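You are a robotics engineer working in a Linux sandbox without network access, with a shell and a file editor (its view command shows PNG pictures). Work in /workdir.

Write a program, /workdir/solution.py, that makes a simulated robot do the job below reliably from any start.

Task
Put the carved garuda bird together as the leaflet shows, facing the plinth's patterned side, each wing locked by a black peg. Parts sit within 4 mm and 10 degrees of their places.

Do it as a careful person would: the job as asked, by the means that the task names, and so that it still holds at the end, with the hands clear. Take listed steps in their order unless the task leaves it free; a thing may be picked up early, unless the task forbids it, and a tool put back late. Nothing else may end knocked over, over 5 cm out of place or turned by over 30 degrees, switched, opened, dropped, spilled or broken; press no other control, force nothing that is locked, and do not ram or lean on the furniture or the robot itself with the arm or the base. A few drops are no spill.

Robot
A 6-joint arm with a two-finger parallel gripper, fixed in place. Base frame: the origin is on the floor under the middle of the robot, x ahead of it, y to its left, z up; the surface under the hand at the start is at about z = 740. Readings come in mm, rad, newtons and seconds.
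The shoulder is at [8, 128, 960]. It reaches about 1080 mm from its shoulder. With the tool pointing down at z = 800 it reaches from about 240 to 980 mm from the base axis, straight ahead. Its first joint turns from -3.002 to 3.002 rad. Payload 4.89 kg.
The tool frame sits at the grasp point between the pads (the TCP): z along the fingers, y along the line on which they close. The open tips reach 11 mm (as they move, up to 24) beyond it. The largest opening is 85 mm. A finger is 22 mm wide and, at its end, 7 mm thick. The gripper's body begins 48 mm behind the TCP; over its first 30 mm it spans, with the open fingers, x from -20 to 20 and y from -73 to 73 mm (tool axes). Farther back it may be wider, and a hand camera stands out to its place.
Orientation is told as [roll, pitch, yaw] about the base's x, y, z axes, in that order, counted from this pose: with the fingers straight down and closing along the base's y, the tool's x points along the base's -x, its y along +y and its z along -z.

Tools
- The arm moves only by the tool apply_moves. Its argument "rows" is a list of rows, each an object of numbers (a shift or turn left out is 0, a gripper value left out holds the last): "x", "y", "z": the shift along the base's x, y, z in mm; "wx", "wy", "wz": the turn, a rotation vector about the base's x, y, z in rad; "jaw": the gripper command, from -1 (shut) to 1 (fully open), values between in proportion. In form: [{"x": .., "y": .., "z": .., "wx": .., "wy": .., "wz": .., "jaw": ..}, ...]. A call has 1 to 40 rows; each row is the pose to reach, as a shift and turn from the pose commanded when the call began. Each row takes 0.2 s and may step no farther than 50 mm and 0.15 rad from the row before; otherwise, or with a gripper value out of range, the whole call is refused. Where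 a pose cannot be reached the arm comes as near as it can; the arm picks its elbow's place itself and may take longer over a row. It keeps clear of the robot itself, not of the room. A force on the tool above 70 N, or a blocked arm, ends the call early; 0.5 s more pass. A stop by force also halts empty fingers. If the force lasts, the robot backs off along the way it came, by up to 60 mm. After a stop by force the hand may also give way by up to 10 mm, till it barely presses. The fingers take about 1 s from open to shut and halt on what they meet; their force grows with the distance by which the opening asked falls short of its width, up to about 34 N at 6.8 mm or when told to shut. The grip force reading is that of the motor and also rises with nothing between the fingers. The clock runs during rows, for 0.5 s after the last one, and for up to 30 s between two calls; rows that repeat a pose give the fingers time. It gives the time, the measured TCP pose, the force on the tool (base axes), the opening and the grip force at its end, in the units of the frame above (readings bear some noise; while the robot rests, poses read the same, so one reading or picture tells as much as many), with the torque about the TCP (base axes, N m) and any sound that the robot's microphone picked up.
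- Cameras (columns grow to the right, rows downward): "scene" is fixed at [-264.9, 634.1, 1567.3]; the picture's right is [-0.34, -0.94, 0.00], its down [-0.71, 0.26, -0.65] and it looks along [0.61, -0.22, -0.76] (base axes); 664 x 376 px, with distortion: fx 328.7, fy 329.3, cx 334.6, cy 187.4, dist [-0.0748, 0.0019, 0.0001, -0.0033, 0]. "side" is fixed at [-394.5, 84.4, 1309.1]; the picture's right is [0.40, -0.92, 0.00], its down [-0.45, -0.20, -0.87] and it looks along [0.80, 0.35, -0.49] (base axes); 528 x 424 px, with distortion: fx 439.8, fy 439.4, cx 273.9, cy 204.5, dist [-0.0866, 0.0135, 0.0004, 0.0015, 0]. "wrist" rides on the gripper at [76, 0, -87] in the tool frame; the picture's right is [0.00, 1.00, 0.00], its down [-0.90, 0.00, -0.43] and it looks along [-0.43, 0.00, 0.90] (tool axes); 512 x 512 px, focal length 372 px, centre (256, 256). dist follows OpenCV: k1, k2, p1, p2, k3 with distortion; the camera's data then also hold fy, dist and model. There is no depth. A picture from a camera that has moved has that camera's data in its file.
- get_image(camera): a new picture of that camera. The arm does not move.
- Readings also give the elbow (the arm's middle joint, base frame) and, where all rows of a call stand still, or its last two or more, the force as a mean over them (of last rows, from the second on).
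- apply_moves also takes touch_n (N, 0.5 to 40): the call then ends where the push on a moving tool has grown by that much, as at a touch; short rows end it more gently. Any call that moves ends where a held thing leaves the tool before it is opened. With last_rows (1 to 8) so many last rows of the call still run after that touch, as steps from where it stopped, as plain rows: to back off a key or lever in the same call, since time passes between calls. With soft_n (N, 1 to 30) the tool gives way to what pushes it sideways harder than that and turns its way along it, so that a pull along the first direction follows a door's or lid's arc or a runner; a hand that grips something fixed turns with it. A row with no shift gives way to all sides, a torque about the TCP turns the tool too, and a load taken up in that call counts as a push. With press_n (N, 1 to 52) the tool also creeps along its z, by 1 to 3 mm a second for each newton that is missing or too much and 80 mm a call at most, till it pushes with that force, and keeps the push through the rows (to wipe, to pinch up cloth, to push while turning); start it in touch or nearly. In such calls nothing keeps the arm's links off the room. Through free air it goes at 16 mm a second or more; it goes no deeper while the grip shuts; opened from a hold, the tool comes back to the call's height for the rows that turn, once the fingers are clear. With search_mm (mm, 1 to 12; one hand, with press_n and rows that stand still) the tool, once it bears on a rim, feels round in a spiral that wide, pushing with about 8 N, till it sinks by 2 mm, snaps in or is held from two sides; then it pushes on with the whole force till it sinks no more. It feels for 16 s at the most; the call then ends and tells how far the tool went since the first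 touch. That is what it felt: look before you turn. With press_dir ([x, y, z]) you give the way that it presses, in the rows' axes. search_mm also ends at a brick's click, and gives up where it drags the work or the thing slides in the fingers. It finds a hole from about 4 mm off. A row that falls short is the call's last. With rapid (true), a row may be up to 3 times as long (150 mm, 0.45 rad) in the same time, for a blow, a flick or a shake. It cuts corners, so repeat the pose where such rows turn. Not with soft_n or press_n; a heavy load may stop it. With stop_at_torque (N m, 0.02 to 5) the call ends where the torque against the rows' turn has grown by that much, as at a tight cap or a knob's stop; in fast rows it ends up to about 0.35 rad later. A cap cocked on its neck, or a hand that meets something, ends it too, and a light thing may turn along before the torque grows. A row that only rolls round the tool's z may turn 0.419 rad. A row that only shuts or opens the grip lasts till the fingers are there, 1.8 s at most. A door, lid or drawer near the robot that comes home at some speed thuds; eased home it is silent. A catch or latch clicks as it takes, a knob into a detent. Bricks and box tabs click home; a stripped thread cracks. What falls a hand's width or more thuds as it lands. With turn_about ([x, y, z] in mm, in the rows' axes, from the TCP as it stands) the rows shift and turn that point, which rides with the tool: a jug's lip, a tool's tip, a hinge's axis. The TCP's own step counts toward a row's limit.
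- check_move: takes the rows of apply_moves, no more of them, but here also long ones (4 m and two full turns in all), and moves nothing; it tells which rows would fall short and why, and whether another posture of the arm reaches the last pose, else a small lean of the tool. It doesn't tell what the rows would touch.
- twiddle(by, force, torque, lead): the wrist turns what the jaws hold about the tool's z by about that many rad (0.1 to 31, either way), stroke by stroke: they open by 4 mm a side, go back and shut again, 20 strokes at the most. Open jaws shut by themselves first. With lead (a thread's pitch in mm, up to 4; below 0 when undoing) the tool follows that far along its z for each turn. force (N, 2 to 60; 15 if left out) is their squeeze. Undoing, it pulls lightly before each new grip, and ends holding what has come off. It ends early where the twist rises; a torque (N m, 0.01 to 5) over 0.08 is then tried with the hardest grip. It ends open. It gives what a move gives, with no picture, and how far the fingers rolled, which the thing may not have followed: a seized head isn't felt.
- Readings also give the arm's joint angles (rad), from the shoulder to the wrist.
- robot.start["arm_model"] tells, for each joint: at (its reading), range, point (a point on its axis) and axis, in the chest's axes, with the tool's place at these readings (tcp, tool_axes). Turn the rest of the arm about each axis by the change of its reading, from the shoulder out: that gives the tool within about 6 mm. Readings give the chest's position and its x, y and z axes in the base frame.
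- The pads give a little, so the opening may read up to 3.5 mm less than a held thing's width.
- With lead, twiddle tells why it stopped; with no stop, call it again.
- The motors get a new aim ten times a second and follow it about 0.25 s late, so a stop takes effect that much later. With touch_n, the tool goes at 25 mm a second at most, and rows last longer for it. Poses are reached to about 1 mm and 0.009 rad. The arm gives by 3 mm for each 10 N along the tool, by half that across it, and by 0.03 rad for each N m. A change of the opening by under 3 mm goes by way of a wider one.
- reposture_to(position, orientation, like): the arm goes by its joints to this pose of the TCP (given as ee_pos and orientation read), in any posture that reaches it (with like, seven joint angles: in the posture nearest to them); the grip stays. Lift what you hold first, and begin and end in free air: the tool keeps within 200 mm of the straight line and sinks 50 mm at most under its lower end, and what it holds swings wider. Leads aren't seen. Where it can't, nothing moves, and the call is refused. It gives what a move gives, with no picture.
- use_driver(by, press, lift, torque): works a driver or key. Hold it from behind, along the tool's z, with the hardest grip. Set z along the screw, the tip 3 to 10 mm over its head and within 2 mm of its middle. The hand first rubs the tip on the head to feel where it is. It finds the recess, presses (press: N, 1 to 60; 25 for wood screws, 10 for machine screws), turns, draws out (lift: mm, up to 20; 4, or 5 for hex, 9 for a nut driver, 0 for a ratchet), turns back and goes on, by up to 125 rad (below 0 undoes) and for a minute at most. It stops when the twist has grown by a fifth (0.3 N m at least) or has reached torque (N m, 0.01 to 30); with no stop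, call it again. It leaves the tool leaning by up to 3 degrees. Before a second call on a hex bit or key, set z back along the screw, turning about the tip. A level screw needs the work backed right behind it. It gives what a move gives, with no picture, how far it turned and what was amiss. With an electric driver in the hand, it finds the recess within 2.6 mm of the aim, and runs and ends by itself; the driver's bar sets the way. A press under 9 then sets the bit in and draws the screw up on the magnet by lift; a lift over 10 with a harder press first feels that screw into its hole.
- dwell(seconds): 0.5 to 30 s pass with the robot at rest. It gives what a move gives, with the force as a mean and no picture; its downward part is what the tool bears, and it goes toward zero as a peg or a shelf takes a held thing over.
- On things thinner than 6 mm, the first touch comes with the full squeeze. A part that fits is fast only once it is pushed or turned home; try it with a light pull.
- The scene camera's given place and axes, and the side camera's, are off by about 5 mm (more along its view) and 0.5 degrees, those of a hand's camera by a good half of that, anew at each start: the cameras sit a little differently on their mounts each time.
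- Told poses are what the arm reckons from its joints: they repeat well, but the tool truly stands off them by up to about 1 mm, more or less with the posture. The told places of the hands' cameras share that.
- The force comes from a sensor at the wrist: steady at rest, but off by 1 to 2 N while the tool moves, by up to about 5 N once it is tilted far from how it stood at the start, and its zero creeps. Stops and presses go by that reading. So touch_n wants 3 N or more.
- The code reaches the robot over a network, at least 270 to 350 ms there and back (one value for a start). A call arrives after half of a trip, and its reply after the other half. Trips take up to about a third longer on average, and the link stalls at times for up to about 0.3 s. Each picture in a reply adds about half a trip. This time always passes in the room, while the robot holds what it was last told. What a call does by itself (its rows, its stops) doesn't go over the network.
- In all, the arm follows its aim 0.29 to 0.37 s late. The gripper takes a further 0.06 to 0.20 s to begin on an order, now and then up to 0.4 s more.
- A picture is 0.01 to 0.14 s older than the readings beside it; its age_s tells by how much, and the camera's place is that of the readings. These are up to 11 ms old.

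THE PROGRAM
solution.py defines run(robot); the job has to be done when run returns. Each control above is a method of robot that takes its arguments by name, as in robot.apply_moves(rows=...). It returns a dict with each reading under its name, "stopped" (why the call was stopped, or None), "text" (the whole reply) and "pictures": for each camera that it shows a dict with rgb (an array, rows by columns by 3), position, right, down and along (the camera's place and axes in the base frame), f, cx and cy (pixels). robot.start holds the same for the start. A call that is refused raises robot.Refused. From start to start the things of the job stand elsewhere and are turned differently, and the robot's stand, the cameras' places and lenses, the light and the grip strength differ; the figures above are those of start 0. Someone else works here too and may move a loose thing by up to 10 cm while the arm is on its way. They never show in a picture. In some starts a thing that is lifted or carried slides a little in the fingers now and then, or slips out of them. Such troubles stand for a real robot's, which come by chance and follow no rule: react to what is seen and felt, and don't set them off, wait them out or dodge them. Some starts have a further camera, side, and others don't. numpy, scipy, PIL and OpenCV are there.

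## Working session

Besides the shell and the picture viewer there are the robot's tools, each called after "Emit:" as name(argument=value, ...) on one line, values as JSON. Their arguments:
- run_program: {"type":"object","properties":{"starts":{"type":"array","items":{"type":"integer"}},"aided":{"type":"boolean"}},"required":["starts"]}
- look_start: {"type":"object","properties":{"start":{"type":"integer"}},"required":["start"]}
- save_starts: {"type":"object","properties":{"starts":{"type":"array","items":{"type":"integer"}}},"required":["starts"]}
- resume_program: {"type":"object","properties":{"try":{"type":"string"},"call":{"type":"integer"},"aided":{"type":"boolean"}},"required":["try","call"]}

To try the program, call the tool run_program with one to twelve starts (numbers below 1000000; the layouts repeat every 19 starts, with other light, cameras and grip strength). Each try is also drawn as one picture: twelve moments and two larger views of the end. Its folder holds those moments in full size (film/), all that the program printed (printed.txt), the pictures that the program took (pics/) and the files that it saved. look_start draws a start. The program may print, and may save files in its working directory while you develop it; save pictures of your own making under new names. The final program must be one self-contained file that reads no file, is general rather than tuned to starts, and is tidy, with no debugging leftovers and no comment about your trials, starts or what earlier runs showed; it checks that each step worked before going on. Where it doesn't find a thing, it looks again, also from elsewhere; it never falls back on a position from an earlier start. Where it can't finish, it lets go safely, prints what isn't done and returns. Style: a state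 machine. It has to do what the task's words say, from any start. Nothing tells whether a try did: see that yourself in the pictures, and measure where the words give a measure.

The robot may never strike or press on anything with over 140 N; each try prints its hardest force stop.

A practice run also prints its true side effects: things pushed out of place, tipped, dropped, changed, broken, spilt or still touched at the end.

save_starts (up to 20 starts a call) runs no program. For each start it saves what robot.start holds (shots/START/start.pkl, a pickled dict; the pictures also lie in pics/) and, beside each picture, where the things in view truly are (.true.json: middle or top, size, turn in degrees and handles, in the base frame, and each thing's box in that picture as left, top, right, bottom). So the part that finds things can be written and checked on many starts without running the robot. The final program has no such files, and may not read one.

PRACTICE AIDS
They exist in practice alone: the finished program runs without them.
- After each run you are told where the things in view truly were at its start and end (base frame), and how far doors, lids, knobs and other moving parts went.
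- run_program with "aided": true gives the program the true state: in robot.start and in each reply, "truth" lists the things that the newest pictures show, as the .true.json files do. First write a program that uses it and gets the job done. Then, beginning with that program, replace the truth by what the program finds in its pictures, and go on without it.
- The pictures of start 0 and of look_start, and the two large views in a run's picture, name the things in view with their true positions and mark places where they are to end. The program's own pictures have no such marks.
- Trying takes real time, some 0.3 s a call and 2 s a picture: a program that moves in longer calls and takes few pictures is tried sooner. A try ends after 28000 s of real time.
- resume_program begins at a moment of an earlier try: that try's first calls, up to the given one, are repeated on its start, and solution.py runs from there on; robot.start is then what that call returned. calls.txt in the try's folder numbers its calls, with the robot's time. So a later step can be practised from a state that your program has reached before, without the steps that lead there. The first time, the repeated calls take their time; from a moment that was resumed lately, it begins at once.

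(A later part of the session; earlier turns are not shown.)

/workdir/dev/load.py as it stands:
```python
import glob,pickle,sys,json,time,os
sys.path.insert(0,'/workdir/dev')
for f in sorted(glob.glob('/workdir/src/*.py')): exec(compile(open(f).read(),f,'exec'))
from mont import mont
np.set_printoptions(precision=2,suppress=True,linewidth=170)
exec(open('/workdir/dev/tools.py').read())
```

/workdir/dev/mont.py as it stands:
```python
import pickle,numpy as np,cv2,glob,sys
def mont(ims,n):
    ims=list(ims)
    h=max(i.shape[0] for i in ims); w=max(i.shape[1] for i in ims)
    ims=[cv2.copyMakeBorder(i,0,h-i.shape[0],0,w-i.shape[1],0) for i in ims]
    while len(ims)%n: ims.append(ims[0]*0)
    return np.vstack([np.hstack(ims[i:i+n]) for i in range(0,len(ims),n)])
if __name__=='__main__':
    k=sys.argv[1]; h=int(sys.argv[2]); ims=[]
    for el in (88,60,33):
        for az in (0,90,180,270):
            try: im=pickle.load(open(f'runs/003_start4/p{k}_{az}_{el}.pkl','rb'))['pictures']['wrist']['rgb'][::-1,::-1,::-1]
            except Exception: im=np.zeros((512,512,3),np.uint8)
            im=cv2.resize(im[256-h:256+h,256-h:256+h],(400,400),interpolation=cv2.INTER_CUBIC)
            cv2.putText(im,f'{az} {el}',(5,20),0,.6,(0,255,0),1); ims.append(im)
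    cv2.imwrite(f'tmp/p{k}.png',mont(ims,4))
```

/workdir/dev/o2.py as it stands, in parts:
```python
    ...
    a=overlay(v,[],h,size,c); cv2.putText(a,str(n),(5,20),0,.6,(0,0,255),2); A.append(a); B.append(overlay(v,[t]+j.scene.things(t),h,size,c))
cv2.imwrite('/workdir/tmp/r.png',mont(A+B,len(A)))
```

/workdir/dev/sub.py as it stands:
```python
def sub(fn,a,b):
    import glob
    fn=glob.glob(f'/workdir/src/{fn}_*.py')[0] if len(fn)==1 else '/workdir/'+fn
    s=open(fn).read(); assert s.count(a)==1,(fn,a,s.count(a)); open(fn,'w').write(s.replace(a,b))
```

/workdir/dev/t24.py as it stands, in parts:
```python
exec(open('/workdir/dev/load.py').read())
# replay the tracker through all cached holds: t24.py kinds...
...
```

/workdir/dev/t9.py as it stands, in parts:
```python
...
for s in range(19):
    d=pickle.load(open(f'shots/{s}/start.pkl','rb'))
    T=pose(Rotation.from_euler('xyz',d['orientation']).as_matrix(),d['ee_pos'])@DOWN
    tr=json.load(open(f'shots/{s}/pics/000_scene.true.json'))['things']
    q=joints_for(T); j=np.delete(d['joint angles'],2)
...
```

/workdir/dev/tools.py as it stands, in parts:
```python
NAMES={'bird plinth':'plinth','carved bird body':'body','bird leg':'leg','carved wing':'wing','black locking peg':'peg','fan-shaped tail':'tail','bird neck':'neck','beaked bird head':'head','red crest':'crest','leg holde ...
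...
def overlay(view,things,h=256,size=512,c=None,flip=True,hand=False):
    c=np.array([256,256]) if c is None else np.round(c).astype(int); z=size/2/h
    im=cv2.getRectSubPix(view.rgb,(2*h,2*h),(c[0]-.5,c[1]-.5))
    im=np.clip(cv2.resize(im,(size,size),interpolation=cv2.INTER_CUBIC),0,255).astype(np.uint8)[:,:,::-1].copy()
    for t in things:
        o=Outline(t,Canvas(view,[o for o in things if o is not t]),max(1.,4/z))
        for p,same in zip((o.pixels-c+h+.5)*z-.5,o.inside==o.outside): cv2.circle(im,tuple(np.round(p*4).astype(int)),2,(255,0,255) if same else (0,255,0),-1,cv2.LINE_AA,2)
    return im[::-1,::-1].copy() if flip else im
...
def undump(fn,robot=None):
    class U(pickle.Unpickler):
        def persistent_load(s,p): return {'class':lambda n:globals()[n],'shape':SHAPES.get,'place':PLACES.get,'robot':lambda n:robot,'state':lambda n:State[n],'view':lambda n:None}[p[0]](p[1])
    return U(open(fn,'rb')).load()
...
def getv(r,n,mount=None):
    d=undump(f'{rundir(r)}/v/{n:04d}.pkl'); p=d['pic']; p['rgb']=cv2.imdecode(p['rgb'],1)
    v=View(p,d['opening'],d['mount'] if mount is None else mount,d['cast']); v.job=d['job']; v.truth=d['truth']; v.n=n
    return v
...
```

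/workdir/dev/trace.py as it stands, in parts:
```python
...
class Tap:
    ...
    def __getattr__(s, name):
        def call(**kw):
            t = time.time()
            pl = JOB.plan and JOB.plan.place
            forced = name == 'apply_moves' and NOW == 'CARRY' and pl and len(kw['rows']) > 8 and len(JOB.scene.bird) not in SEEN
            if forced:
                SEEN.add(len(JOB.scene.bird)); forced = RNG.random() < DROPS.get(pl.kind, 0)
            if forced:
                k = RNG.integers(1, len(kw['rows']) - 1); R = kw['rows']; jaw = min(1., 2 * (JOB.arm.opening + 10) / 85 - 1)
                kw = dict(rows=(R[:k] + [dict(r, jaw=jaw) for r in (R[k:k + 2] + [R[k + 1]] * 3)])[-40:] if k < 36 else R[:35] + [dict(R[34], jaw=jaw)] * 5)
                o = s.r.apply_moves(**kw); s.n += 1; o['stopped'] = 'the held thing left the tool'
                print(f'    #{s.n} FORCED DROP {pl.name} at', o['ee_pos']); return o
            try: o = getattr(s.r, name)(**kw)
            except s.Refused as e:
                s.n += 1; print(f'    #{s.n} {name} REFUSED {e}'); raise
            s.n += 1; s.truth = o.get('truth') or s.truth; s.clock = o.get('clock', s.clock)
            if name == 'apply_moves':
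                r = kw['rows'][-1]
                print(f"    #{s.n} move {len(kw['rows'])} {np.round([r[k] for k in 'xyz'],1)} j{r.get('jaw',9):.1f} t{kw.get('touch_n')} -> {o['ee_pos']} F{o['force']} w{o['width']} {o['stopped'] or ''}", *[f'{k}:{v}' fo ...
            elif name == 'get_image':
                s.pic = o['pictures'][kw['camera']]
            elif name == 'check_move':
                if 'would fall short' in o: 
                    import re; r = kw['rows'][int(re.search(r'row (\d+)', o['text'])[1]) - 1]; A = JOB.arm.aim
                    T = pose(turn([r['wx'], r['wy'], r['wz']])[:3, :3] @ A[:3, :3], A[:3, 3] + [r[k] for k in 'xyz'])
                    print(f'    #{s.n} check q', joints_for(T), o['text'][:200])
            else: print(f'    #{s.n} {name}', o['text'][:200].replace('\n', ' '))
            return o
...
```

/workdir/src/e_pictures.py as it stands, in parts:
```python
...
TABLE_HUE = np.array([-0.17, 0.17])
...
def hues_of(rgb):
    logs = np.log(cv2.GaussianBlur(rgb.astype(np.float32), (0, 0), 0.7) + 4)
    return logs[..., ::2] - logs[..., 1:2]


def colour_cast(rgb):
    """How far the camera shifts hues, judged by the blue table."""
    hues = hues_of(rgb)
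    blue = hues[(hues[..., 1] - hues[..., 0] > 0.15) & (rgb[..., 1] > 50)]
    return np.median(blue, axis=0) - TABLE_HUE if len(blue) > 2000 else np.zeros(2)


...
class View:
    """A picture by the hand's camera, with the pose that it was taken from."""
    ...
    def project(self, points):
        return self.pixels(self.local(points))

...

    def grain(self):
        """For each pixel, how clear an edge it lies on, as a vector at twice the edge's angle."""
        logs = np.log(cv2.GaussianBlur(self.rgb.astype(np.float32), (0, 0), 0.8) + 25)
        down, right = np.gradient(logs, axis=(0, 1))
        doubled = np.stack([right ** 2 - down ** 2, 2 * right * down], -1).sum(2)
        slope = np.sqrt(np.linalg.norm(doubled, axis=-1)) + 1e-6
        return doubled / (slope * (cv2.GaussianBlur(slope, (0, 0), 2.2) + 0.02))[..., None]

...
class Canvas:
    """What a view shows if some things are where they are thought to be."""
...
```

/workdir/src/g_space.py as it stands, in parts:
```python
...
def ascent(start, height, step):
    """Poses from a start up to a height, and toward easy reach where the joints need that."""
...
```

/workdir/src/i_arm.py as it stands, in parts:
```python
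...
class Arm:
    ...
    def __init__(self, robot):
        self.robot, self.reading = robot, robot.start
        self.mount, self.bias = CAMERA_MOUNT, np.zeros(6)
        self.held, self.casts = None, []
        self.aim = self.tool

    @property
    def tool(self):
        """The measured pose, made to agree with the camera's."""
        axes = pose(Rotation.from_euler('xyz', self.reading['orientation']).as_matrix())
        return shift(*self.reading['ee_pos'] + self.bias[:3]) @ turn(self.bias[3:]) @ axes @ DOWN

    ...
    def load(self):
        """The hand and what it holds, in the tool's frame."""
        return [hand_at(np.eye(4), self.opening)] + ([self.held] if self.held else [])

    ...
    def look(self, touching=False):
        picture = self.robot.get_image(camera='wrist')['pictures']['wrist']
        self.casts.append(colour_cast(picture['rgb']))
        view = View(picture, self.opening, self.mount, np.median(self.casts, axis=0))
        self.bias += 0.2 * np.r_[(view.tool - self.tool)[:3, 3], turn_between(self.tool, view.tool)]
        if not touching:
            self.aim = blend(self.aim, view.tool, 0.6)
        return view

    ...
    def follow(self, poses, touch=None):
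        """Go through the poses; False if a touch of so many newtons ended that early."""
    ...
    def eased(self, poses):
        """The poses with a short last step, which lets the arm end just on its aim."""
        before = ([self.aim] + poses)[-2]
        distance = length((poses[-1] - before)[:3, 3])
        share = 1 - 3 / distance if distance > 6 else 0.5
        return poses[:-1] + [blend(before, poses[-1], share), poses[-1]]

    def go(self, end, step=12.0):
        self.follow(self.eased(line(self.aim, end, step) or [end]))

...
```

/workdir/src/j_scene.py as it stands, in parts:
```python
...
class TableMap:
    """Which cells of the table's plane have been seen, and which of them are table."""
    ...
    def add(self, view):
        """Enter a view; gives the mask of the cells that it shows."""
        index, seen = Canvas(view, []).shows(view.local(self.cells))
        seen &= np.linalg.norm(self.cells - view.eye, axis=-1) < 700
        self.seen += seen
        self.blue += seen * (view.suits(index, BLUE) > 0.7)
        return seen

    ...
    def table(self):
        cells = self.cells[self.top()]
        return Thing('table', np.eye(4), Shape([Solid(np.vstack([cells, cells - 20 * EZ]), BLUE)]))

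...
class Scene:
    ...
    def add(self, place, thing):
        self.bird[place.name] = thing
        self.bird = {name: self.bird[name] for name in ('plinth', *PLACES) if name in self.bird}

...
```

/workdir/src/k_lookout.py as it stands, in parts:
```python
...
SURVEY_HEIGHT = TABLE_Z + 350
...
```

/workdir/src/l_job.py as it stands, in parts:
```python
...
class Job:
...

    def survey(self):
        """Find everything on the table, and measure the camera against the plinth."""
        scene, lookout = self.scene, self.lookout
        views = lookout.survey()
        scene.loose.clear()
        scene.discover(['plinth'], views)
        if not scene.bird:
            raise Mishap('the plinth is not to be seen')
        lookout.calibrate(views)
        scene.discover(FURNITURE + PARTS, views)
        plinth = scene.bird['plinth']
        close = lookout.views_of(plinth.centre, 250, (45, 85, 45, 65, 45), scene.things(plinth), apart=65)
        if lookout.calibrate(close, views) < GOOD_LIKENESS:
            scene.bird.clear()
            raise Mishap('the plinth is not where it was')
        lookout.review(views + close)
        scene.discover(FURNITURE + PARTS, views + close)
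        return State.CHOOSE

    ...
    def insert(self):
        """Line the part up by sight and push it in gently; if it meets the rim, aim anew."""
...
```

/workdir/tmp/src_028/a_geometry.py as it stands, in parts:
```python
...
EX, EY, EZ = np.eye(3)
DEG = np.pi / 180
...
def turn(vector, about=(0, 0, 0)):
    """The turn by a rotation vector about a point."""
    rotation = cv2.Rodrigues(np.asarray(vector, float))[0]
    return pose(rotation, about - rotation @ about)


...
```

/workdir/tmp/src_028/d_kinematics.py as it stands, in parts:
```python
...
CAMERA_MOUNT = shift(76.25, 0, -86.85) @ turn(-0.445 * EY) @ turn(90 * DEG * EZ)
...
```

```bash
cd /workdir && cat > dev/t25.py <<'P'
exec(open('/workdir/dev/load.py').read())
rows=[];ims={}
for d in sorted(glob.glob('/workdir/shots/*'),key=lambda s:int(s.split('/')[-1])):
    s=int(d.split('/')[-1]); st=pickle.load(open(d+'/start.pkl','rb')); p=st['pictures']['wrist']; rgb=p['rgb']
    v=View(p,85,CAMERA_MOUNT,np.zeros(2)); hand=ndimage.binary_erosion(Canvas(v,[]).colour==HAND,iterations=14)
    h=hues_of(rgb); fh=np.median(h[hand],axis=0)
    b=(h[...,1]-h[...,0])[~hand&(rgb[...,1]>30)]; H=h[~hand&(rgb[...,1]>30)]
    top=np.percentile(b,96); sel=b>top-.25; th=np.median(H[sel],axis=0)
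    rows.append((s,*th,*fh,sel.sum()/512/512,np.median(rgb[...,1][~hand&(rgb[...,1]>30)][sel]),np.median(rgb[...,1][hand]),*colour_cast(rgb),(rgb.max(2)>250).mean())); ims[s]=rgb
R=np.array(rows); o=np.argsort(R[:,2]-R[:,1])
print('start tableR tableB fingerR fingerB share tabG fingG castR castB sat')
print(R[o[:12]]); print(R[o[-8:]])
print('table-finger',np.mean(R[:,1:3]-R[:,3:5],0),np.std(R[:,1:3]-R[:,3:5],0),'table',R[:,1:3].mean(0),R[:,1:3].std(0))
print('dark',R[np.argsort(R[:,6])[:5]]);print('bright',R[np.argsort(-R[:,6])[:5]]); print('green',R[np.argsort(R[:,1]+R[:,2])[[0,1,-2,-1]]])
sel=[*R[o[:4],0],*R[o[-2:],0],*R[np.argsort(R[:,6])[:3],0],*R[np.argsort(-R[:,6])[:3],0]]
t=[cv2.putText(cv2.resize(ims[int(s)][:,:,::-1],(256,256),interpolation=cv2.INTER_AREA).copy(),str(int(s)),(5,20),0,.6,(0,255,0),2) for s in sel]
cv2.imwrite('/workdir/tmp/r.png',np.vstack([np.hstack(t[:6]),np.hstack(t[6:])]))
P
rm -f tmp/r.png; python3 dev/t25.py
```

```text
start tableR tableB fingerR fingerB share tabG fingG castR castB sat
[[1026.      0.01   -0.06    0.01   -0.06    0.4   147.     40.      0.02   -0.07    0.  ]
 [  50.      0.06    0.      0.3    -0.24    0.45   90.     29.      0.      0.      0.06]
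 [  52.     -0.07    0.08    0.12   -0.07    0.37   68.     27.      0.09   -0.08    0.  ]
 [   3.     -0.13    0.06    0.07   -0.15    0.3    96.     46.      0.03   -0.1     0.  ]
 [  10.     -0.13    0.08    0.04   -0.09    0.48  103.     39.      0.04   -0.09    0.01]
 [1074.     -0.12    0.1     0.01    0.      0.34   94.     44.      0.05   -0.07    0.  ]
 [1042.     -0.12    0.11    0.04   -0.03    0.47   95.     44.      0.04   -0.06    0.  ]
 [  16.     -0.15    0.09    0.03   -0.08    0.24  104.     37.      0.02   -0.08    0.  ]
 [1032.     -0.16    0.08   -0.01   -0.05    0.34   93.     48.      0.01   -0.09    0.  ]
 [1085.     -0.13    0.11    0.04   -0.01    0.34  125.     53.      0.04   -0.05    0.02]
 [1083.     -0.11    0.13    0.07   -0.02    0.53   87.     53.      0.06   -0.04    0.01]
 [1077.     -0.13    0.12    0.08   -0.06    0.22  132.     39.      0.04   -0.05    0.  ]]
[[1018.     -0.22    0.22   -0.     -0.      0.27   77.     36.     -0.05    0.05    0.  ]
 [1050.     -0.22    0.22   -0.01    0.      0.22  105.     34.     -0.05    0.05    0.  ]
 [1046.     -0.25    0.19   -0.02   -0.02    0.34  126.     38.     -0.08    0.02    0.  ]
 [1070.     -0.2     0.24    0.01    0.03    0.45  113.     56.     -0.03    0.07    0.01]
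 [1020.     -0.25    0.21   -0.03    0.      0.31  115.     43.     -0.08    0.04    0.  ]
 [  59.     -0.23    0.23   -0.03    0.03    0.41  135.     50.     -0.06    0.06    0.1 ]
 [1080.     -0.24    0.22   -0.04    0.02    0.29  129.     53.     -0.07    0.05    0.  ]
 [1079.     -0.29    0.19   -0.11   -0.01    0.43  100.     38.     -0.12    0.02    0.  ]]
table-finger [-0.2   0.18] [0.03 0.03] table [-0.17  0.15] [0.04 0.04]
dark [[  52.     -0.07    0.08    0.12   -0.07    0.37   68.     27.      0.09   -0.08    0.  ]
 [  60.     -0.19    0.17    0.01   -0.02    0.43   71.     38.     -0.02    0.01    0.  ]
 [1040.     -0.22    0.17    0.01   -0.06    0.53   75.     30.     -0.05    0.      0.  ]
 [1018.     -0.22    0.22   -0.     -0.      0.27   77.     36.     -0.05    0.05    0.  ]
 [1031.     -0.2     0.16   -0.04    0.02    0.44   78.     43.     -0.03   -0.01    0.  ]]
bright [[  67.     -0.2     0.18   -0.01    0.01    0.25  149.     42.     -0.03    0.01    0.01]
 [1026.      0.01   -0.06    0.01   -0.06    0.4   147.     40.      0.02   -0.07    0.  ]
 [  56.     -0.21    0.17   -0.02   -0.      0.35  145.     50.     -0.04   -0.      0.06]
 [1017.     -0.17    0.16    0.04   -0.04    0.27  141.     57.     -0.     -0.01    0.02]
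 [1081.     -0.19    0.14    0.03   -0.04    0.42  139.     55.     -0.02   -0.03    0.05]]
green [[1009.     -0.2     0.09   -0.     -0.1     0.15  103.     38.     -0.03   -0.08    0.  ]
 [1079.     -0.29    0.19   -0.11   -0.01    0.43  100.     38.     -0.12    0.02    0.  ]
 [  50.      0.06    0.      0.3    -0.24    0.45   90.     29.      0.      0.      0.06]
 [1025.     -0.18    0.24    0.03    0.04    0.66   91.     43.     -0.01    0.07    0.  ]]
```

View /workdir/tmp/r.png

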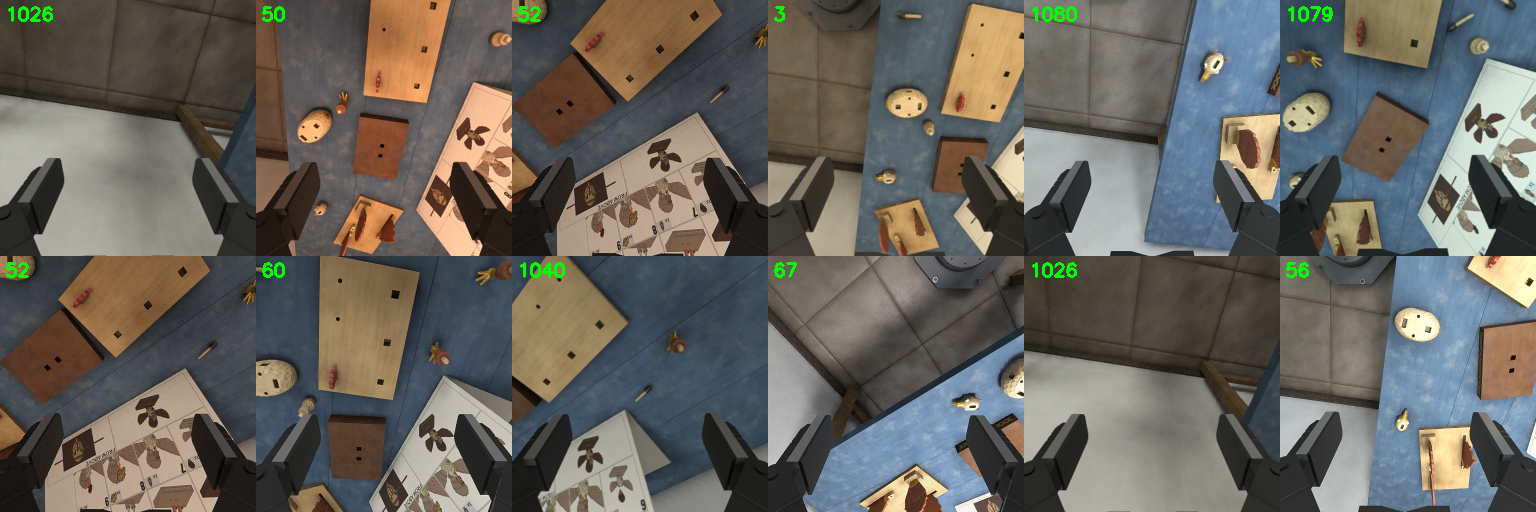

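```bash
cd /workdir && cat > dev/t26.py <<'P'
exec(open('/workdir/dev/load.py').read())
rows=[];ims={}
for d in sorted(glob.glob('/workdir/shots/*'),key=lambda s:int(s.split('/')[-1])):
    s=int(d.split('/')[-1]); st=pickle.load(open(d+'/start.pkl','rb')); p=st['pictures']['wrist']; rgb=p['rgb']
    v=View(p,85,CAMERA_MOUNT,colour_cast(rgb)); m=TableMap(); m.add(v)
    T=json.load(open(d+'/pics/000_scene.true.json')); T=T if isinstance(T,list) else T.get('things',T)
    P=np.array([t.get('centre') or t.get('middle') for t in T if t['name'] in NAMES]); e=np.array(st['ee_pos'])
    rows.append((s,s%19,*e,(m.blue>0).sum(),np.linalg.norm((P-e)[:,:2],axis=1).min(),*st['orientation'],len(P))); ims[s]=st['pictures']['scene']['rgb']
R=np.array(rows); o=np.argsort(R[:,5]); print(R[o[:10]]); print(R[np.argsort(-R[:,6])[:5]]); print(R[:,2:].min(0),R[:,2:].max(0))
t=[cv2.putText(cv2.resize(ims[int(s)][:,:,::-1],(498,282),interpolation=cv2.INTER_AREA).copy(),str(int(s)),(5,20),0,.6,(0,255,0),2) for s in R[o[:3],0]]
cv2.imwrite('/workdir/tmp/r.png',np.hstack(t)); print(st['pictures']['scene'].keys())
P
rm -f tmp/r.png; python3 dev/t26.py; cat src/g_space.py; grep -n "^BASE\|^TABLE_Z\|^EASY" src/*.py
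```

```text
[[  50.     12.    331.6   388.4  1085.6     0.     13.95    0.      0.      0.     14.  ]
 [1086.      3.    479.3   -73.1  1049.7   181.    360.82   -0.      0.      0.     12.  ]
 [1026.      0.    635.2   -73.9  1072.4   192.    397.48   -0.     -0.      0.     12.  ]
 [1067.      3.    627.8   -79.   1081.    277.    339.14    0.      0.      0.     12.  ]
 [1010.      3.    437.4   -22.7  1030.3   302.    335.46   -0.      0.      0.     12.  ]
 [1073.      9.    465.    -54.3  1008.2   318.    285.19   -0.      0.      0.     12.  ]
 [  63.      6.    560.     19.   1028.6   331.    321.91    0.      0.      0.     12.  ]
 [   5.      5.    560.2    11.9  1023.3   445.    276.46    0.      0.      0.     12.  ]
 [1009.      2.    556.1    69.1  1015.4   539.    273.16    0.      0.      0.     12.  ]
 [   7.      7.    537.6    42.9  1061.3   556.    289.36    0.      0.      0.     12.  ]]
[[1026.      0.    635.2   -73.9  1072.4   192.    397.48   -0.     -0.      0.     12.  ]
 [1086.      3.    479.3   -73.1  1049.7   181.    360.82   -0.      0.      0.     12.  ]
 [1067.      3.    627.8   -79.   1081.    277.    339.14    0.      0.      0.     12.  ]
 [1010.      3.    437.4   -22.7  1030.3   302.    335.46   -0.      0.      0.     12.  ]
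 [  63.      6.    560.     19.   1028.6   331.    321.91    0.      0.      0.     12.  ]]
[  24.2  -330.8   985.6     0.     13.95   -0.     -0.     -0.     12.  ] [ 635.2   631.2  1094.   2241.    397.48    0.      0.      0.01   15.  ]
dict_keys(['position', 'right', 'down', 'along', 'f', 'cx', 'cy', 'fy', 'dist', 'model', 'age_s', 'rgb'])


# ----------------------------------------------------------------------------
# Free space, and ways through it.
# ----------------------------------------------------------------------------

TRAVEL_HEIGHT = TABLE_Z + 110


def line(start, end, step):
    """Poses from just after the start to the end, near enough to each other to be rows."""
    count = max(length((end - start)[:3, 3]) / step, length(turn_between(start, end)) / 0.14)
    count = int(np.ceil(count - 1e-6))
    return [blend(start, end, k / count) for k in range(1, count + 1)]


def sweep(start, end, straightness, step):
    """Poses that turn as the joints would turn, on a more or less straight way."""
    first, last = joints_for(start, 0), joints_for(end, 0)
    if first is None or last is None:
        return None
    count = int(max(length((end - start)[:3, 3]) / step, np.abs(last - first).max() / 0.12)) + 1
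    poses = [start]
    for share in np.arange(1, count + 1) / count:
        frame = arm_frames(first + share * (last - first))[3]
        frame[:3, 3] += straightness * (blend(start, end, share) - frame)[:3, 3]
        poses += line(poses[-1], frame, step)
    return poses[1:]


def raised(frame, height):
    return shift(z=max(0.0, height - frame[2, 3])) @ frame


def toward_easy_reach(tool):
    radius = (tool[:3, 3] - BASE) * (1, 1, 0)
    return unit(radius) * np.sign(EASY_REACH - length(radius))


def ascent(start, height, step):
    """Poses from a start up to a height, and toward easy reach where the joints need that."""
    poses, easier, aside = [start], toward_easy_reach(start), 0
    for frame in line(start, raised(start, height), step):
        aside += next((more for more in range(0, 50, 10)
                       if joints_for(shift(*easier * (aside + more - 10)) @ frame) is not None), 0)
        poses += line(poses[-1], shift(*easier * aside) @ frame, step)
    return poses


class Space:
    """The room that some things on the table leave to the arm."""

    def __init__(self, open_floor, things, floor=TABLE_Z + 20):
        self.floor = floor
        # The stand and the leaflet, but for its foot, are known less well than the rest.
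        large = np.vstack([STAND.cloud, *[t.cloud for t in things if t.kind == 'leaflet']])
        foot = large[:, 2] < TABLE_Z + 25
        self.fine = np.vstack([large[foot], *[t.cloud for t in things if t.kind != 'leaflet']])
        self.coarse = large[~foot]
        self.boards = [t for t in things if t.kind in FURNITURE]
        self.sparse = np.vstack([self.fine[::12], self.coarse[::3]])
        self.walls = ConvexHull(open_floor[:, :2]).equations

    def to_walls(self, points):
        return -(points[:, :2] @ self.walls[:, :2].T + self.walls[:, 2]).max()

    def leeway(self, joints):
        """How far the arm keeps from the room, the things and itself."""
        if joints is None:
            return -np.inf
        links = arm_links(joints)
        wrist = links[4:].reshape(-1, 3)
        hand = hand_at(arm_frames(joints)[3], WIDE_OPEN).vertices
        return min(self.to_walls(wrist) - 60, self.to_walls(hand) - 15,
                   wrist[:, 2].min() - TABLE_Z - 45,
                   distance_to_lines(hand, links[:3]) - 65,
                   distance_to_lines(wrist, links[:3]) - 110,
                   distance_to_lines(hand, links[3:4]) - 45,
                   distance_to_lines(self.sparse, links[3:]) - 45)

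    def reaches(self, tool, passing=False):
        """Whether the arm has leeway enough to stop at a pose, or just to pass through it."""
        if passing:
            return self.leeway(joints_for(tool, 0)) > 5
        return self.leeway(joints_for(tool)) > 15

    def retreat(self, tool):
        """A pose a little back along the fingers, and aside if the arm needs that for leeway."""
        asides = (np.zeros(3), *ring(20, 0, count=8), *ring(50, 0, count=8))
        backs = [shift(*aside) @ tool @ shift(z=-30) for aside in asides]
        return max([*backs, tool], key=lambda back: min(self.leeway(joints_for(back)), 16))

    def clearance(self, thing, within=25.0):
        corners = thing.vertices
        return min(thing.distance(self.fine, within), thing.distance(self.coarse, within + 10) - 10,
                   *[board.distance(corners, within) for board in self.boards])

    def is_clear(self, tool, load, margin, height=TABLE_Z):
        """Whether the things that ride on the tool are clear of the others, and above a height."""
        return all(thing.vertices[:, 2].min() >= height and self.clearance(thing, margin) > margin - 1e-6
                   for thing in (rider.at(tool @ rider.pose) for rider in load))

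    def passes(self, poses, load, margin, height=TABLE_Z):
        return (all(self.is_clear(tool, load, margin, height) for tool in poses)
                and all(self.reaches(tool, passing=True) for tool in poses))

    def in_the_open(self, tool, load):
        """A pose, moved back or else aside if that brings it out from under something."""
        def room(way):
            moved = shift(*way * 20) @ tool
            return min(self.clearance(rider.at(moved @ rider.pose)) for rider in load)

        def has_headroom(moved):
            return all(self.is_clear(shift(z=up) @ moved, load, 1.0) for up in (10, 25, 45, 70, 100))

        if has_headroom(tool):
            return tool
        for way in (-tool[:3, 2], *sorted(ring(1, 0, count=8), key=room, reverse=True)):
            for moved in (shift(*way * distance) @ tool for distance in range(20, 181, 20)):
                if not self.passes([moved], load, 1.0):
                    break
                if has_headroom(moved):
                    return moved
        return tool

    def ways(self, start, end, load, step):
        """Clear ways from one pose to another, up, across and down, the straightest first."""
        out, into = self.in_the_open(start, load), self.in_the_open(end, load)
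        floor = max(self.floor, TRAVEL_HEIGHT * (length((into - out)[:2, 3]) > 150))
        for straightness in (1.0, 0.5, 0.0):
            for height in np.arange(min(out[2, 3], into[2, 3]), TABLE_Z + 480, 20):
                up, down = ascent(out, height, step), ascent(into, height, step)[::-1]
                across = sweep(up[-1], down[0], straightness, step)
                if across and self.passes([up[-1], *across], load, 18.0, floor):
                    up, down = line(start, out, step) + up[1:], down[1:] + line(into, end, step)
                    if self.passes(up + down, load, 1.0):
                        yield up + across + down
                    break

    def lowered(self, start, way, load, step):
        """A way brought down over the things beneath it, so that nothing has far to fall."""
        lows = []
        for tool in way[:-1]:
            while self.passes([shift(z=-10) @ tool], load, 22.0, self.floor):
                tool = shift(z=-10) @ tool
            lows.append(tool[2, 3])
        heights = ndimage.maximum_filter1d([start[2, 3], *lows, way[-1][2, 3]], 3)
        poses = [start]
        for tool, height in zip(way, heights[1:]):
            poses += line(poses[-1], shift(z=min(0.0, height - tool[2, 3])) @ tool, step)
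        return poses[1:] if len(poses) > 1 and self.passes(poses[1:], load, 1.0) else way


def vantage(target, distance, azimuth, elevation):
    """The tool's pose from which the camera looks at a point, with the fingers above it."""
    along = heading(azimuth) * np.cos(elevation) - EZ * np.sin(elevation)
    right = heading(azimuth + np.pi / 2)
    camera = pose(np.c_[right, np.cross(along, right), along], target - along * distance)
    return camera @ inverse(CAMERA_MOUNT)


def effort(start, end):
    """Roughly how long it takes to go between two poses that are both in reach."""
    first, last = joints_for(start, 0), joints_for(end, 0)
    return 0.0 if first is None else np.abs(last - first) @ (2, 2, 1, 0.5, 1, 1)
src/c_parts.py:7:TABLE_Z = 740.0
src/d_kinematics.py:7:BASE = np.array([60.0, 0.0, 960.0])
src/d_kinematics.py:17:EASY_REACH = 560.0
```

View /workdir/tmp/r.png

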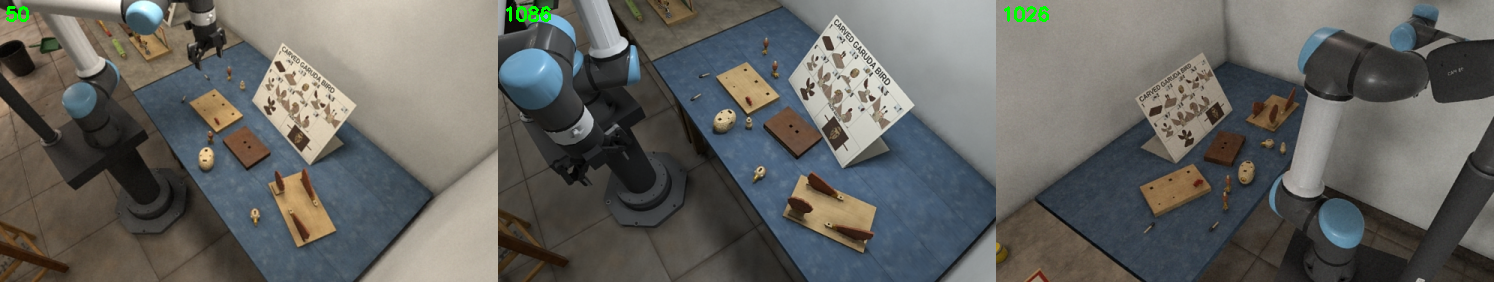

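```bash
cd /workdir && python3 - <<'P'
import sys; sys.path.insert(0,'dev')
from sub import sub
sub('e','''def colour_cast(rgb):
    """How far the camera shifts hues, judged by the blue table."""
    hues = hues_of(rgb)
    blue = hues[(hues[..., 1] - hues[..., 0] > 0.15) & (rgb[..., 1] > 50)]
    return np.median(blue, axis=0) - TABLE_HUE if len(blue) > 2000 else np.zeros(2)
''','''def colour_cast(rgb, rough):
    """How far the camera shifts hues: a rough value, put right by the blue table."""
    hues = hues_of(rgb) - rough
    blue = hues[(hues[..., 1] - hues[..., 0] > 0.15) & (rgb[..., 1] > 50)]
    return rough + np.median(blue, axis=0) - TABLE_HUE if len(blue) > 2000 else rough


def rough_cast(picture, opening):
    """How far the camera shifts hues, judged by the grey fingers."""
    canvas = Canvas(View(picture, opening, CAMERA_MOUNT, 0), [])
    return np.median(hues_of(picture['rgb'])[canvas.colour == HAND], axis=0)
''')
sub('e','''    def grain(self):
''','''    def share_of(self, colour):
        return self.maps[:, colour].mean() / 255

    def grain(self):
''')
sub('i','''        self.held, self.casts = None, []
        self.aim = self.tool
''','''        self.casts = [rough_cast(robot.start['pictures']['wrist'], self.opening)]
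        self.aim, self.held = self.tool, None
''')
sub('i','''        self.casts.append(colour_cast(picture['rgb']))
''','''        self.casts.append(colour_cast(picture['rgb'], np.median(self.casts, axis=0)))
''')
sub('k','''    def survey(self):
        """Views of the whole table from above everything that stands on it."""
        self.arm.follow(self.arm.eased(ascent(self.arm.aim, SURVEY_HEIGHT, 40)))
        views, view, seen = [], self.arm.look(), 0
''','''    def glimpse(self):
        """A view from high up; the hand turns on the spot till some of the table is in it."""
        arm = self.arm
        arm.follow(arm.eased(ascent(arm.aim, SURVEY_HEIGHT, 40)))
        above, view = arm.aim, arm.look()
        for yaw in (80, -80):
            if view.share_of(BLUE) < 0.06:
                arm.go(above @ turn(yaw * DEG * EZ))
                view = arm.look()
        return view

    def survey(self):
        """Views of the whole table from above everything that stands on it."""
        views, view, seen = [], self.glimpse(), 0
''')
P
cat > dev/t27.py <<'P'
exec(open('/workdir/dev/load.py').read())
rows=[]
for d in sorted(glob.glob('/workdir/shots/*'),key=lambda s:int(s.split('/')[-1])):
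    s=int(d.split('/')[-1]); st=pickle.load(open(d+'/start.pkl','rb')); p=st['pictures']['wrist']; rgb=p['rgb']
    r=rough_cast(p,85); c=colour_cast(rgb,r); v=View(p,85,CAMERA_MOUNT,(r+c)/2); m=TableMap(); m.add(v)
    rows.append((s,*r,*c,v.share_of(BLUE),(v.maps[:,BLUE]>180).mean(),(m.blue>0).sum()))
R=np.array(rows); print(R[np.argsort(R[:,5])[:8]]); print(R[np.argsort(-np.abs(R[:,1:3]-R[:,3:5]).max(1))[:4]]); print(R[R[:,0]==50])
P
python3 dev/t27.py; W=170 dev/lg 032_start65 255 266 "^==|SEATED|^[A-Z_]+:|like|plans|Error|check"
```

```text
[[1026.      0.01   -0.06    0.02   -0.07    0.05    0.04  192.  ]
 [1086.      0.02   -0.03   -0.02   -0.      0.06    0.05  184.  ]
 [1067.      0.01   -0.02   -0.01   -0.03    0.07    0.07  277.  ]
 [1010.     -0.01   -0.01   -0.04    0.01    0.08    0.08  304.  ]
 [1073.      0.01   -0.06   -0.02   -0.04    0.09    0.08  320.  ]
 [  63.      0.02    0.     -0.03    0.05    0.09    0.08  334.  ]
 [   5.      0.03   -0.04    0.01   -0.07    0.14    0.13  445.  ]
 [   7.     -0.01   -0.04   -0.02   -0.06    0.14    0.14  556.  ]]
[[1074.      0.      0.01    0.05   -0.07    0.32    0.31 1333.  ]
 [   9.      0.08   -0.1     0.01   -0.03    0.4     0.4  1103.  ]
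 [1040.      0.01   -0.07   -0.05    0.      0.53    0.53 1427.  ]
 [  50.      0.29   -0.23    0.23   -0.17    0.45    0.45 1663.  ]]
[[  50.      0.29   -0.23    0.23   -0.17    0.45    0.45 1663.  ]]
 SEATED left peg like 0.77 gap 0.38 beside 0.04 ang 1.0 peg [448.5 405.5 865.5] yaw 7.2 tilt 1.0 | err [-0.5 0.5 0.5] tyaw -90 ttilt 0
== CHOOSE peg #256 clock 492.1 cpu 71 real 441
== LOCATE peg #256 clock 492.1 cpu 72 real 441
 like 0.70 [best_look_alike] peg [-164.8 492. 735.6] yaw 165.8 tilt 88.5 | err [-316.8 115. -31.4] tyaw -9 ttilt 0
 like 0.30 [best_look_alike] peg [-158.9 501.2 742.7] yaw 133.7 tilt 84.7 | err [-310.9 124.2 -24.3] tyaw -9 ttilt 0
 like 0.73 [locate] peg [-164.5 493. 735.7] yaw 174.7 tilt 90.2 | err [-316.5 116. -31.3] tyaw -9 ttilt 0
 like 0.35 [locate] peg [-165.1 469. 740.7] yaw 176.8 tilt 92.5 | err [-317.1 92. -26.3] tyaw -9 ttilt 0
== APPROACH peg #265 clock 510.1 cpu 74 real 456
 plans 0 0.1s
 plans 0 0.5s
 plans 0 0.1s
== SHOVE peg #265 clock 510.1 cpu 74 real 457
SHOVE: the peg is out of reach
== RECOVER peg #265 clock 510.1 cpu 77 real 462
== CHOOSE peg #266 clock 517.5 cpu 77 real 464
== LOCATE peg #266 clock 517.5 cpu 77 real 464
```

```bash
cd /workdir && for s in 65 56; do echo "## $s"; awk '/^== CHOOSE/{exit} {print}' runs/032_start$s/log.txt | grep -E "peg" | cut -c1-150 | sed 's/  */ /g'; done; grep -n "look eye" runs/032_start65/log.txt | head -22 | sed 's/  */ /g' | tr '\n' ';'; cat dev/ov.py
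```

```text
## 65
 like 0.82 [best_look_alike] peg [308.6 488.8 747. ] yaw -43.9 tilt 92.1 | err [-1.4 0.8 1. ] tyaw -130 ttilt 90
 like 0.82 [best_of] peg [308.6 488.8 747. ] yaw -43.9 tilt 92.1 | err [-1.4 0.8 1. ] tyaw -130 ttilt 90
 like 0.41 [best_look_alike] peg [-155. 536.8 742.6] yaw -92.1 tilt 97.4 | err [-307. 159.8 -24.4] tyaw -9 ttilt 0
 like 0.42 [best_of] peg [-162. 504.8 738. ] yaw 166.0 tilt 83.1 | err [-314. 127.8 -29. ] tyaw -9 ttilt 0
 like 0.41 [best_look_alike] peg [-155. 536.8 742.6] yaw -92.1 tilt 97.4 | err [-307. 159.8 -24.4] tyaw -9 ttilt 0
 like 0.42 [best_of] peg [-162. 504.8 738. ] yaw 166.0 tilt 83.1 | err [-314. 127.8 -29. ] tyaw -9 ttilt 0
 like 0.40 [best_look_alike] peg [-157.9 519.6 742.2] yaw 162.0 tilt 95.5 | err [-309.9 142.6 -24.8] tyaw -9 ttilt 0
 like 0.68 [best_of] peg [-165.8 491.3 734.2] yaw 164.8 tilt 88.2 | err [-317.8 114.3 -32.8] tyaw -9 ttilt 0
 like 0.40 [best_look_alike] peg [-127.1 686.9 755.3] yaw 121.4 tilt 135.8 | err [-279.1 309.9 -11.7] tyaw -9 ttilt 0
 like 0.45 [best_of] peg [-128.2 696.3 745.3] yaw -5.0 tilt 99.9 | err [-280.2 319.3 -21.7] tyaw -9 ttilt 0
 best 0.87 [review 1] peg [308.3 488.6 746.8] yaw -43.7 tilt 92.1 | err [-1.7 0.6 0.8] tyaw -130 ttilt 90
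 HAVE peg [308.3 488.6 746.8] yaw -43.7 tilt 92.1 | err [-1.7 0.6 0.8] tyaw -130 ttilt 90
 HAVE peg [-165.8 491.3 734.2] yaw 164.8 tilt 88.2 | err [-317.8 114.3 -32.8] tyaw -9 ttilt 0
## 56
 like 0.75 [best_look_alike] peg [-34.6 571.2 746.5] yaw 157.8 tilt 90.1 | err [0.4 1.2 0.5] tyaw -64 ttilt 90
 like 0.75 [best_of] peg [-34.6 571.2 746.5] yaw 157.8 tilt 90.1 | err [0.4 1.2 0.5] tyaw -64 ttilt 90
 like 0.43 [best_look_alike] peg [-164.7 794.5 738.9] yaw -49.6 tilt 92.3 | err [-129.7 224.5 -7.1] tyaw -64 ttilt 90
 like 0.49 [best_of] peg [-164.1 795.7 736.4] yaw -178.2 tilt 85.4 | err [-129.1 225.7 -9.6] tyaw -64 ttilt 90
 like 0.45 [best_look_alike] peg [-158.6 832.9 738.3] yaw 33.7 tilt 92.9 | err [-123.6 262.9 -7.7] tyaw -64 ttilt 90
 like 0.52 [best_of] peg [-166.5 806. 734.9] yaw 169.1 tilt 88.9 | err [-131.5 236. -11.1] tyaw -64 ttilt 90
 like 0.44 [best_look_alike] peg [-155. 853.7 739.5] yaw -171.8 tilt 92.4 | err [-120. 283.7 -6.5] tyaw -64 ttilt 90
 like 0.66 [best_of] peg [-157.1 852.8 735.2] yaw 176.1 tilt 89.2 | err [-122.1 282.8 -10.8] tyaw -64 ttilt 90
 like 0.13 [best_look_alike] peg [127.1 479.4 767. ] yaw -28.1 tilt 0.0 | err [23.1 66.4 21. ] tyaw -140 ttilt 90
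 like 0.35 [best_of] peg [118.9 488.2 774.3] yaw 49.5 tilt 92.4 | err [14.9 75.2 28.3] tyaw -140 ttilt 90
 like 0.10 [best_look_alike] peg [ 79. 504.5 767. ] yaw -29.2 tilt 0.0 | err [-25. 91.5 21. ] tyaw -140 ttilt 90
 like 0.33 [best_of] peg [ 91.8 505.6 779.7] yaw -101.2 tilt 87.9 | err [-12.2 92.6 33.7] tyaw -140 ttilt 90
 best 0.73 [review 1] peg [-34.5 571. 746.7] yaw 157.8 tilt 90.1 | err [0.5 1. 0.7] tyaw -64 ttilt 90
 HAVE peg [-34.5 571. 746.7] yaw 157.8 tilt 90.1 | err [0.5 1. 0.7] tyaw -64 ttilt 90
 HAVE peg [-157.1 852.8 735.2] yaw 176.1 tilt 89.2 | err [-122.1 282.8 -10.8] tyaw -64 ttilt 90
3: #2 look eye [ 552. -43. 1177.];5: #5 look eye [ 584. 160. 1183.];7: #8 look eye [ 780. 404. 1190.];9: #11 look eye [ 460. 436. 1183.];11: #14 look eye [ 185. 476. 1183.];13: #17 look eye [ 368. 707. 1190.];15: #20 look eye [ -46. 592. 1190.];17: #23 look eye [ -68. 381. 1183.];19: #26 look eye [ 128. 826. 1190.];21: #29 look eye [ 681. 676. 1183.];23: #32 look eye [ 896. 284. 1190.];26: #36 look eye [-166. 367. 1190.];28: #39 look eye [ 442. 248. 1183.];80: #42 look eye [261. 438. 932.];82: #45 look eye [ 431. 412. 1003.];84: #48 look eye [343. 241. 932.];86: #51 look eye [504. 319. 981.];88: #54 look eye [599. 437. 932.];122: #57 look eye [539. 154. 895.];124: #60 look eye [425. 107. 940.];126: #63 look eye [320. 114. 922.];137: #67 look eye [381. 121. 940.];exec(open('/workdir/dev/load.py').read())
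# ov.py run size half  n1 n2 ...   (overlay of the belief just before each picture; half<0: no overlay)
r=sys.argv[1]; size=int(sys.argv[2]); h=int(sys.argv[3]); ims=[]
ns=[]
for a in sys.argv[4:]:
    if '-' in a: lo,hi=map(int,a.split('-')); ns+=[n for n in vnums(r) if lo<=n<=hi]
    else: ns.append(int(a))
for n in ns:
    v=getv(r,n); j=v.job; th=j.scene.things(); c=None
    if j.arm.held: th.append(j.arm.held.at(v.tool@j.arm.held.pose))
    if abs(h)<256 and j.arm.held: c=v.project(apply(th[-1].pose,j.plan.place.tip if j.plan.place else (0,0,0)))
    if j.scene.table: th=[j.scene.table]+th
    im=overlay(v,th if h>0 else [],abs(h),size,c); cv2.putText(im,str(n),(5,20),0,.6,(0,0,255),2); ims.append(im)
cv2.imwrite('/workdir/tmp/r.png',mont(ims,min(len(ims),max(1,1600//size))))
```

```bash
cd /workdir && sed -n 60,100p dev/tools.py; cat > dev/t28.py <<'P'
exec(open('/workdir/dev/load.py').read())
ims=[]
for r,ns in (('032_start65',(20,23,36,259,262,265)),):
    j=undump(glob.glob(f'/workdir/runs/{r}/s/0265_SHOVE.pkl')[0],None)['job']; p=j.part
    for n in ns:
        v=getv(r,n); v.pose=v.tool@j.arm.mount; ims.append(overlay(v,[j.scene.table,p],40 if n<100 else 110,260,v.project(p.centre)))
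cv2.imwrite('/workdir/tmp/r.png',mont(ims,6))
P
rm -f tmp/r.png; python3 dev/t28.py
```

```text
    class P(pickle.Pickler):
        def persistent_id(s,o): return _pid(o)
    with open(fn,'wb') as f: P(f).dump(o)
def undump(fn,robot=None):
    class U(pickle.Unpickler):
        def persistent_load(s,p): return {'class':lambda n:globals()[n],'shape':SHAPES.get,'place':PLACES.get,'robot':lambda n:robot,'state':lambda n:State[n],'view':lambda n:None}[p[0]](p[1])
    return U(open(fn,'rb')).load()
def rundir(r):
    import glob
    return sorted(glob.glob(f'/workdir/runs/*{r}' if '_' in str(r) else f'/workdir/runs/{int(r):03d}_*'))[-1]
def getv(r,n,mount=None):
    d=undump(f'{rundir(r)}/v/{n:04d}.pkl'); p=d['pic']; p['rgb']=cv2.imdecode(p['rgb'],1)
    v=View(p,d['opening'],d['mount'] if mount is None else mount,d['cast']); v.job=d['job']; v.truth=d['truth']; v.n=n
    return v
def vnums(r):
    import os
    return sorted(int(f[:4]) for f in os.listdir(rundir(r)+'/v'))
def gets(r,n):
    import glob
    return undump([f for f in sorted(glob.glob(rundir(r)+'/s/*'),key=os.path.getmtime) if int(f.split('/')[-1][:4])>=n][0])['job']
def _old(s, n):
    if n != 'tried': raise AttributeError(n)
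    s.tried = []; return s.tried
Thing.__getattr__ = _old
```

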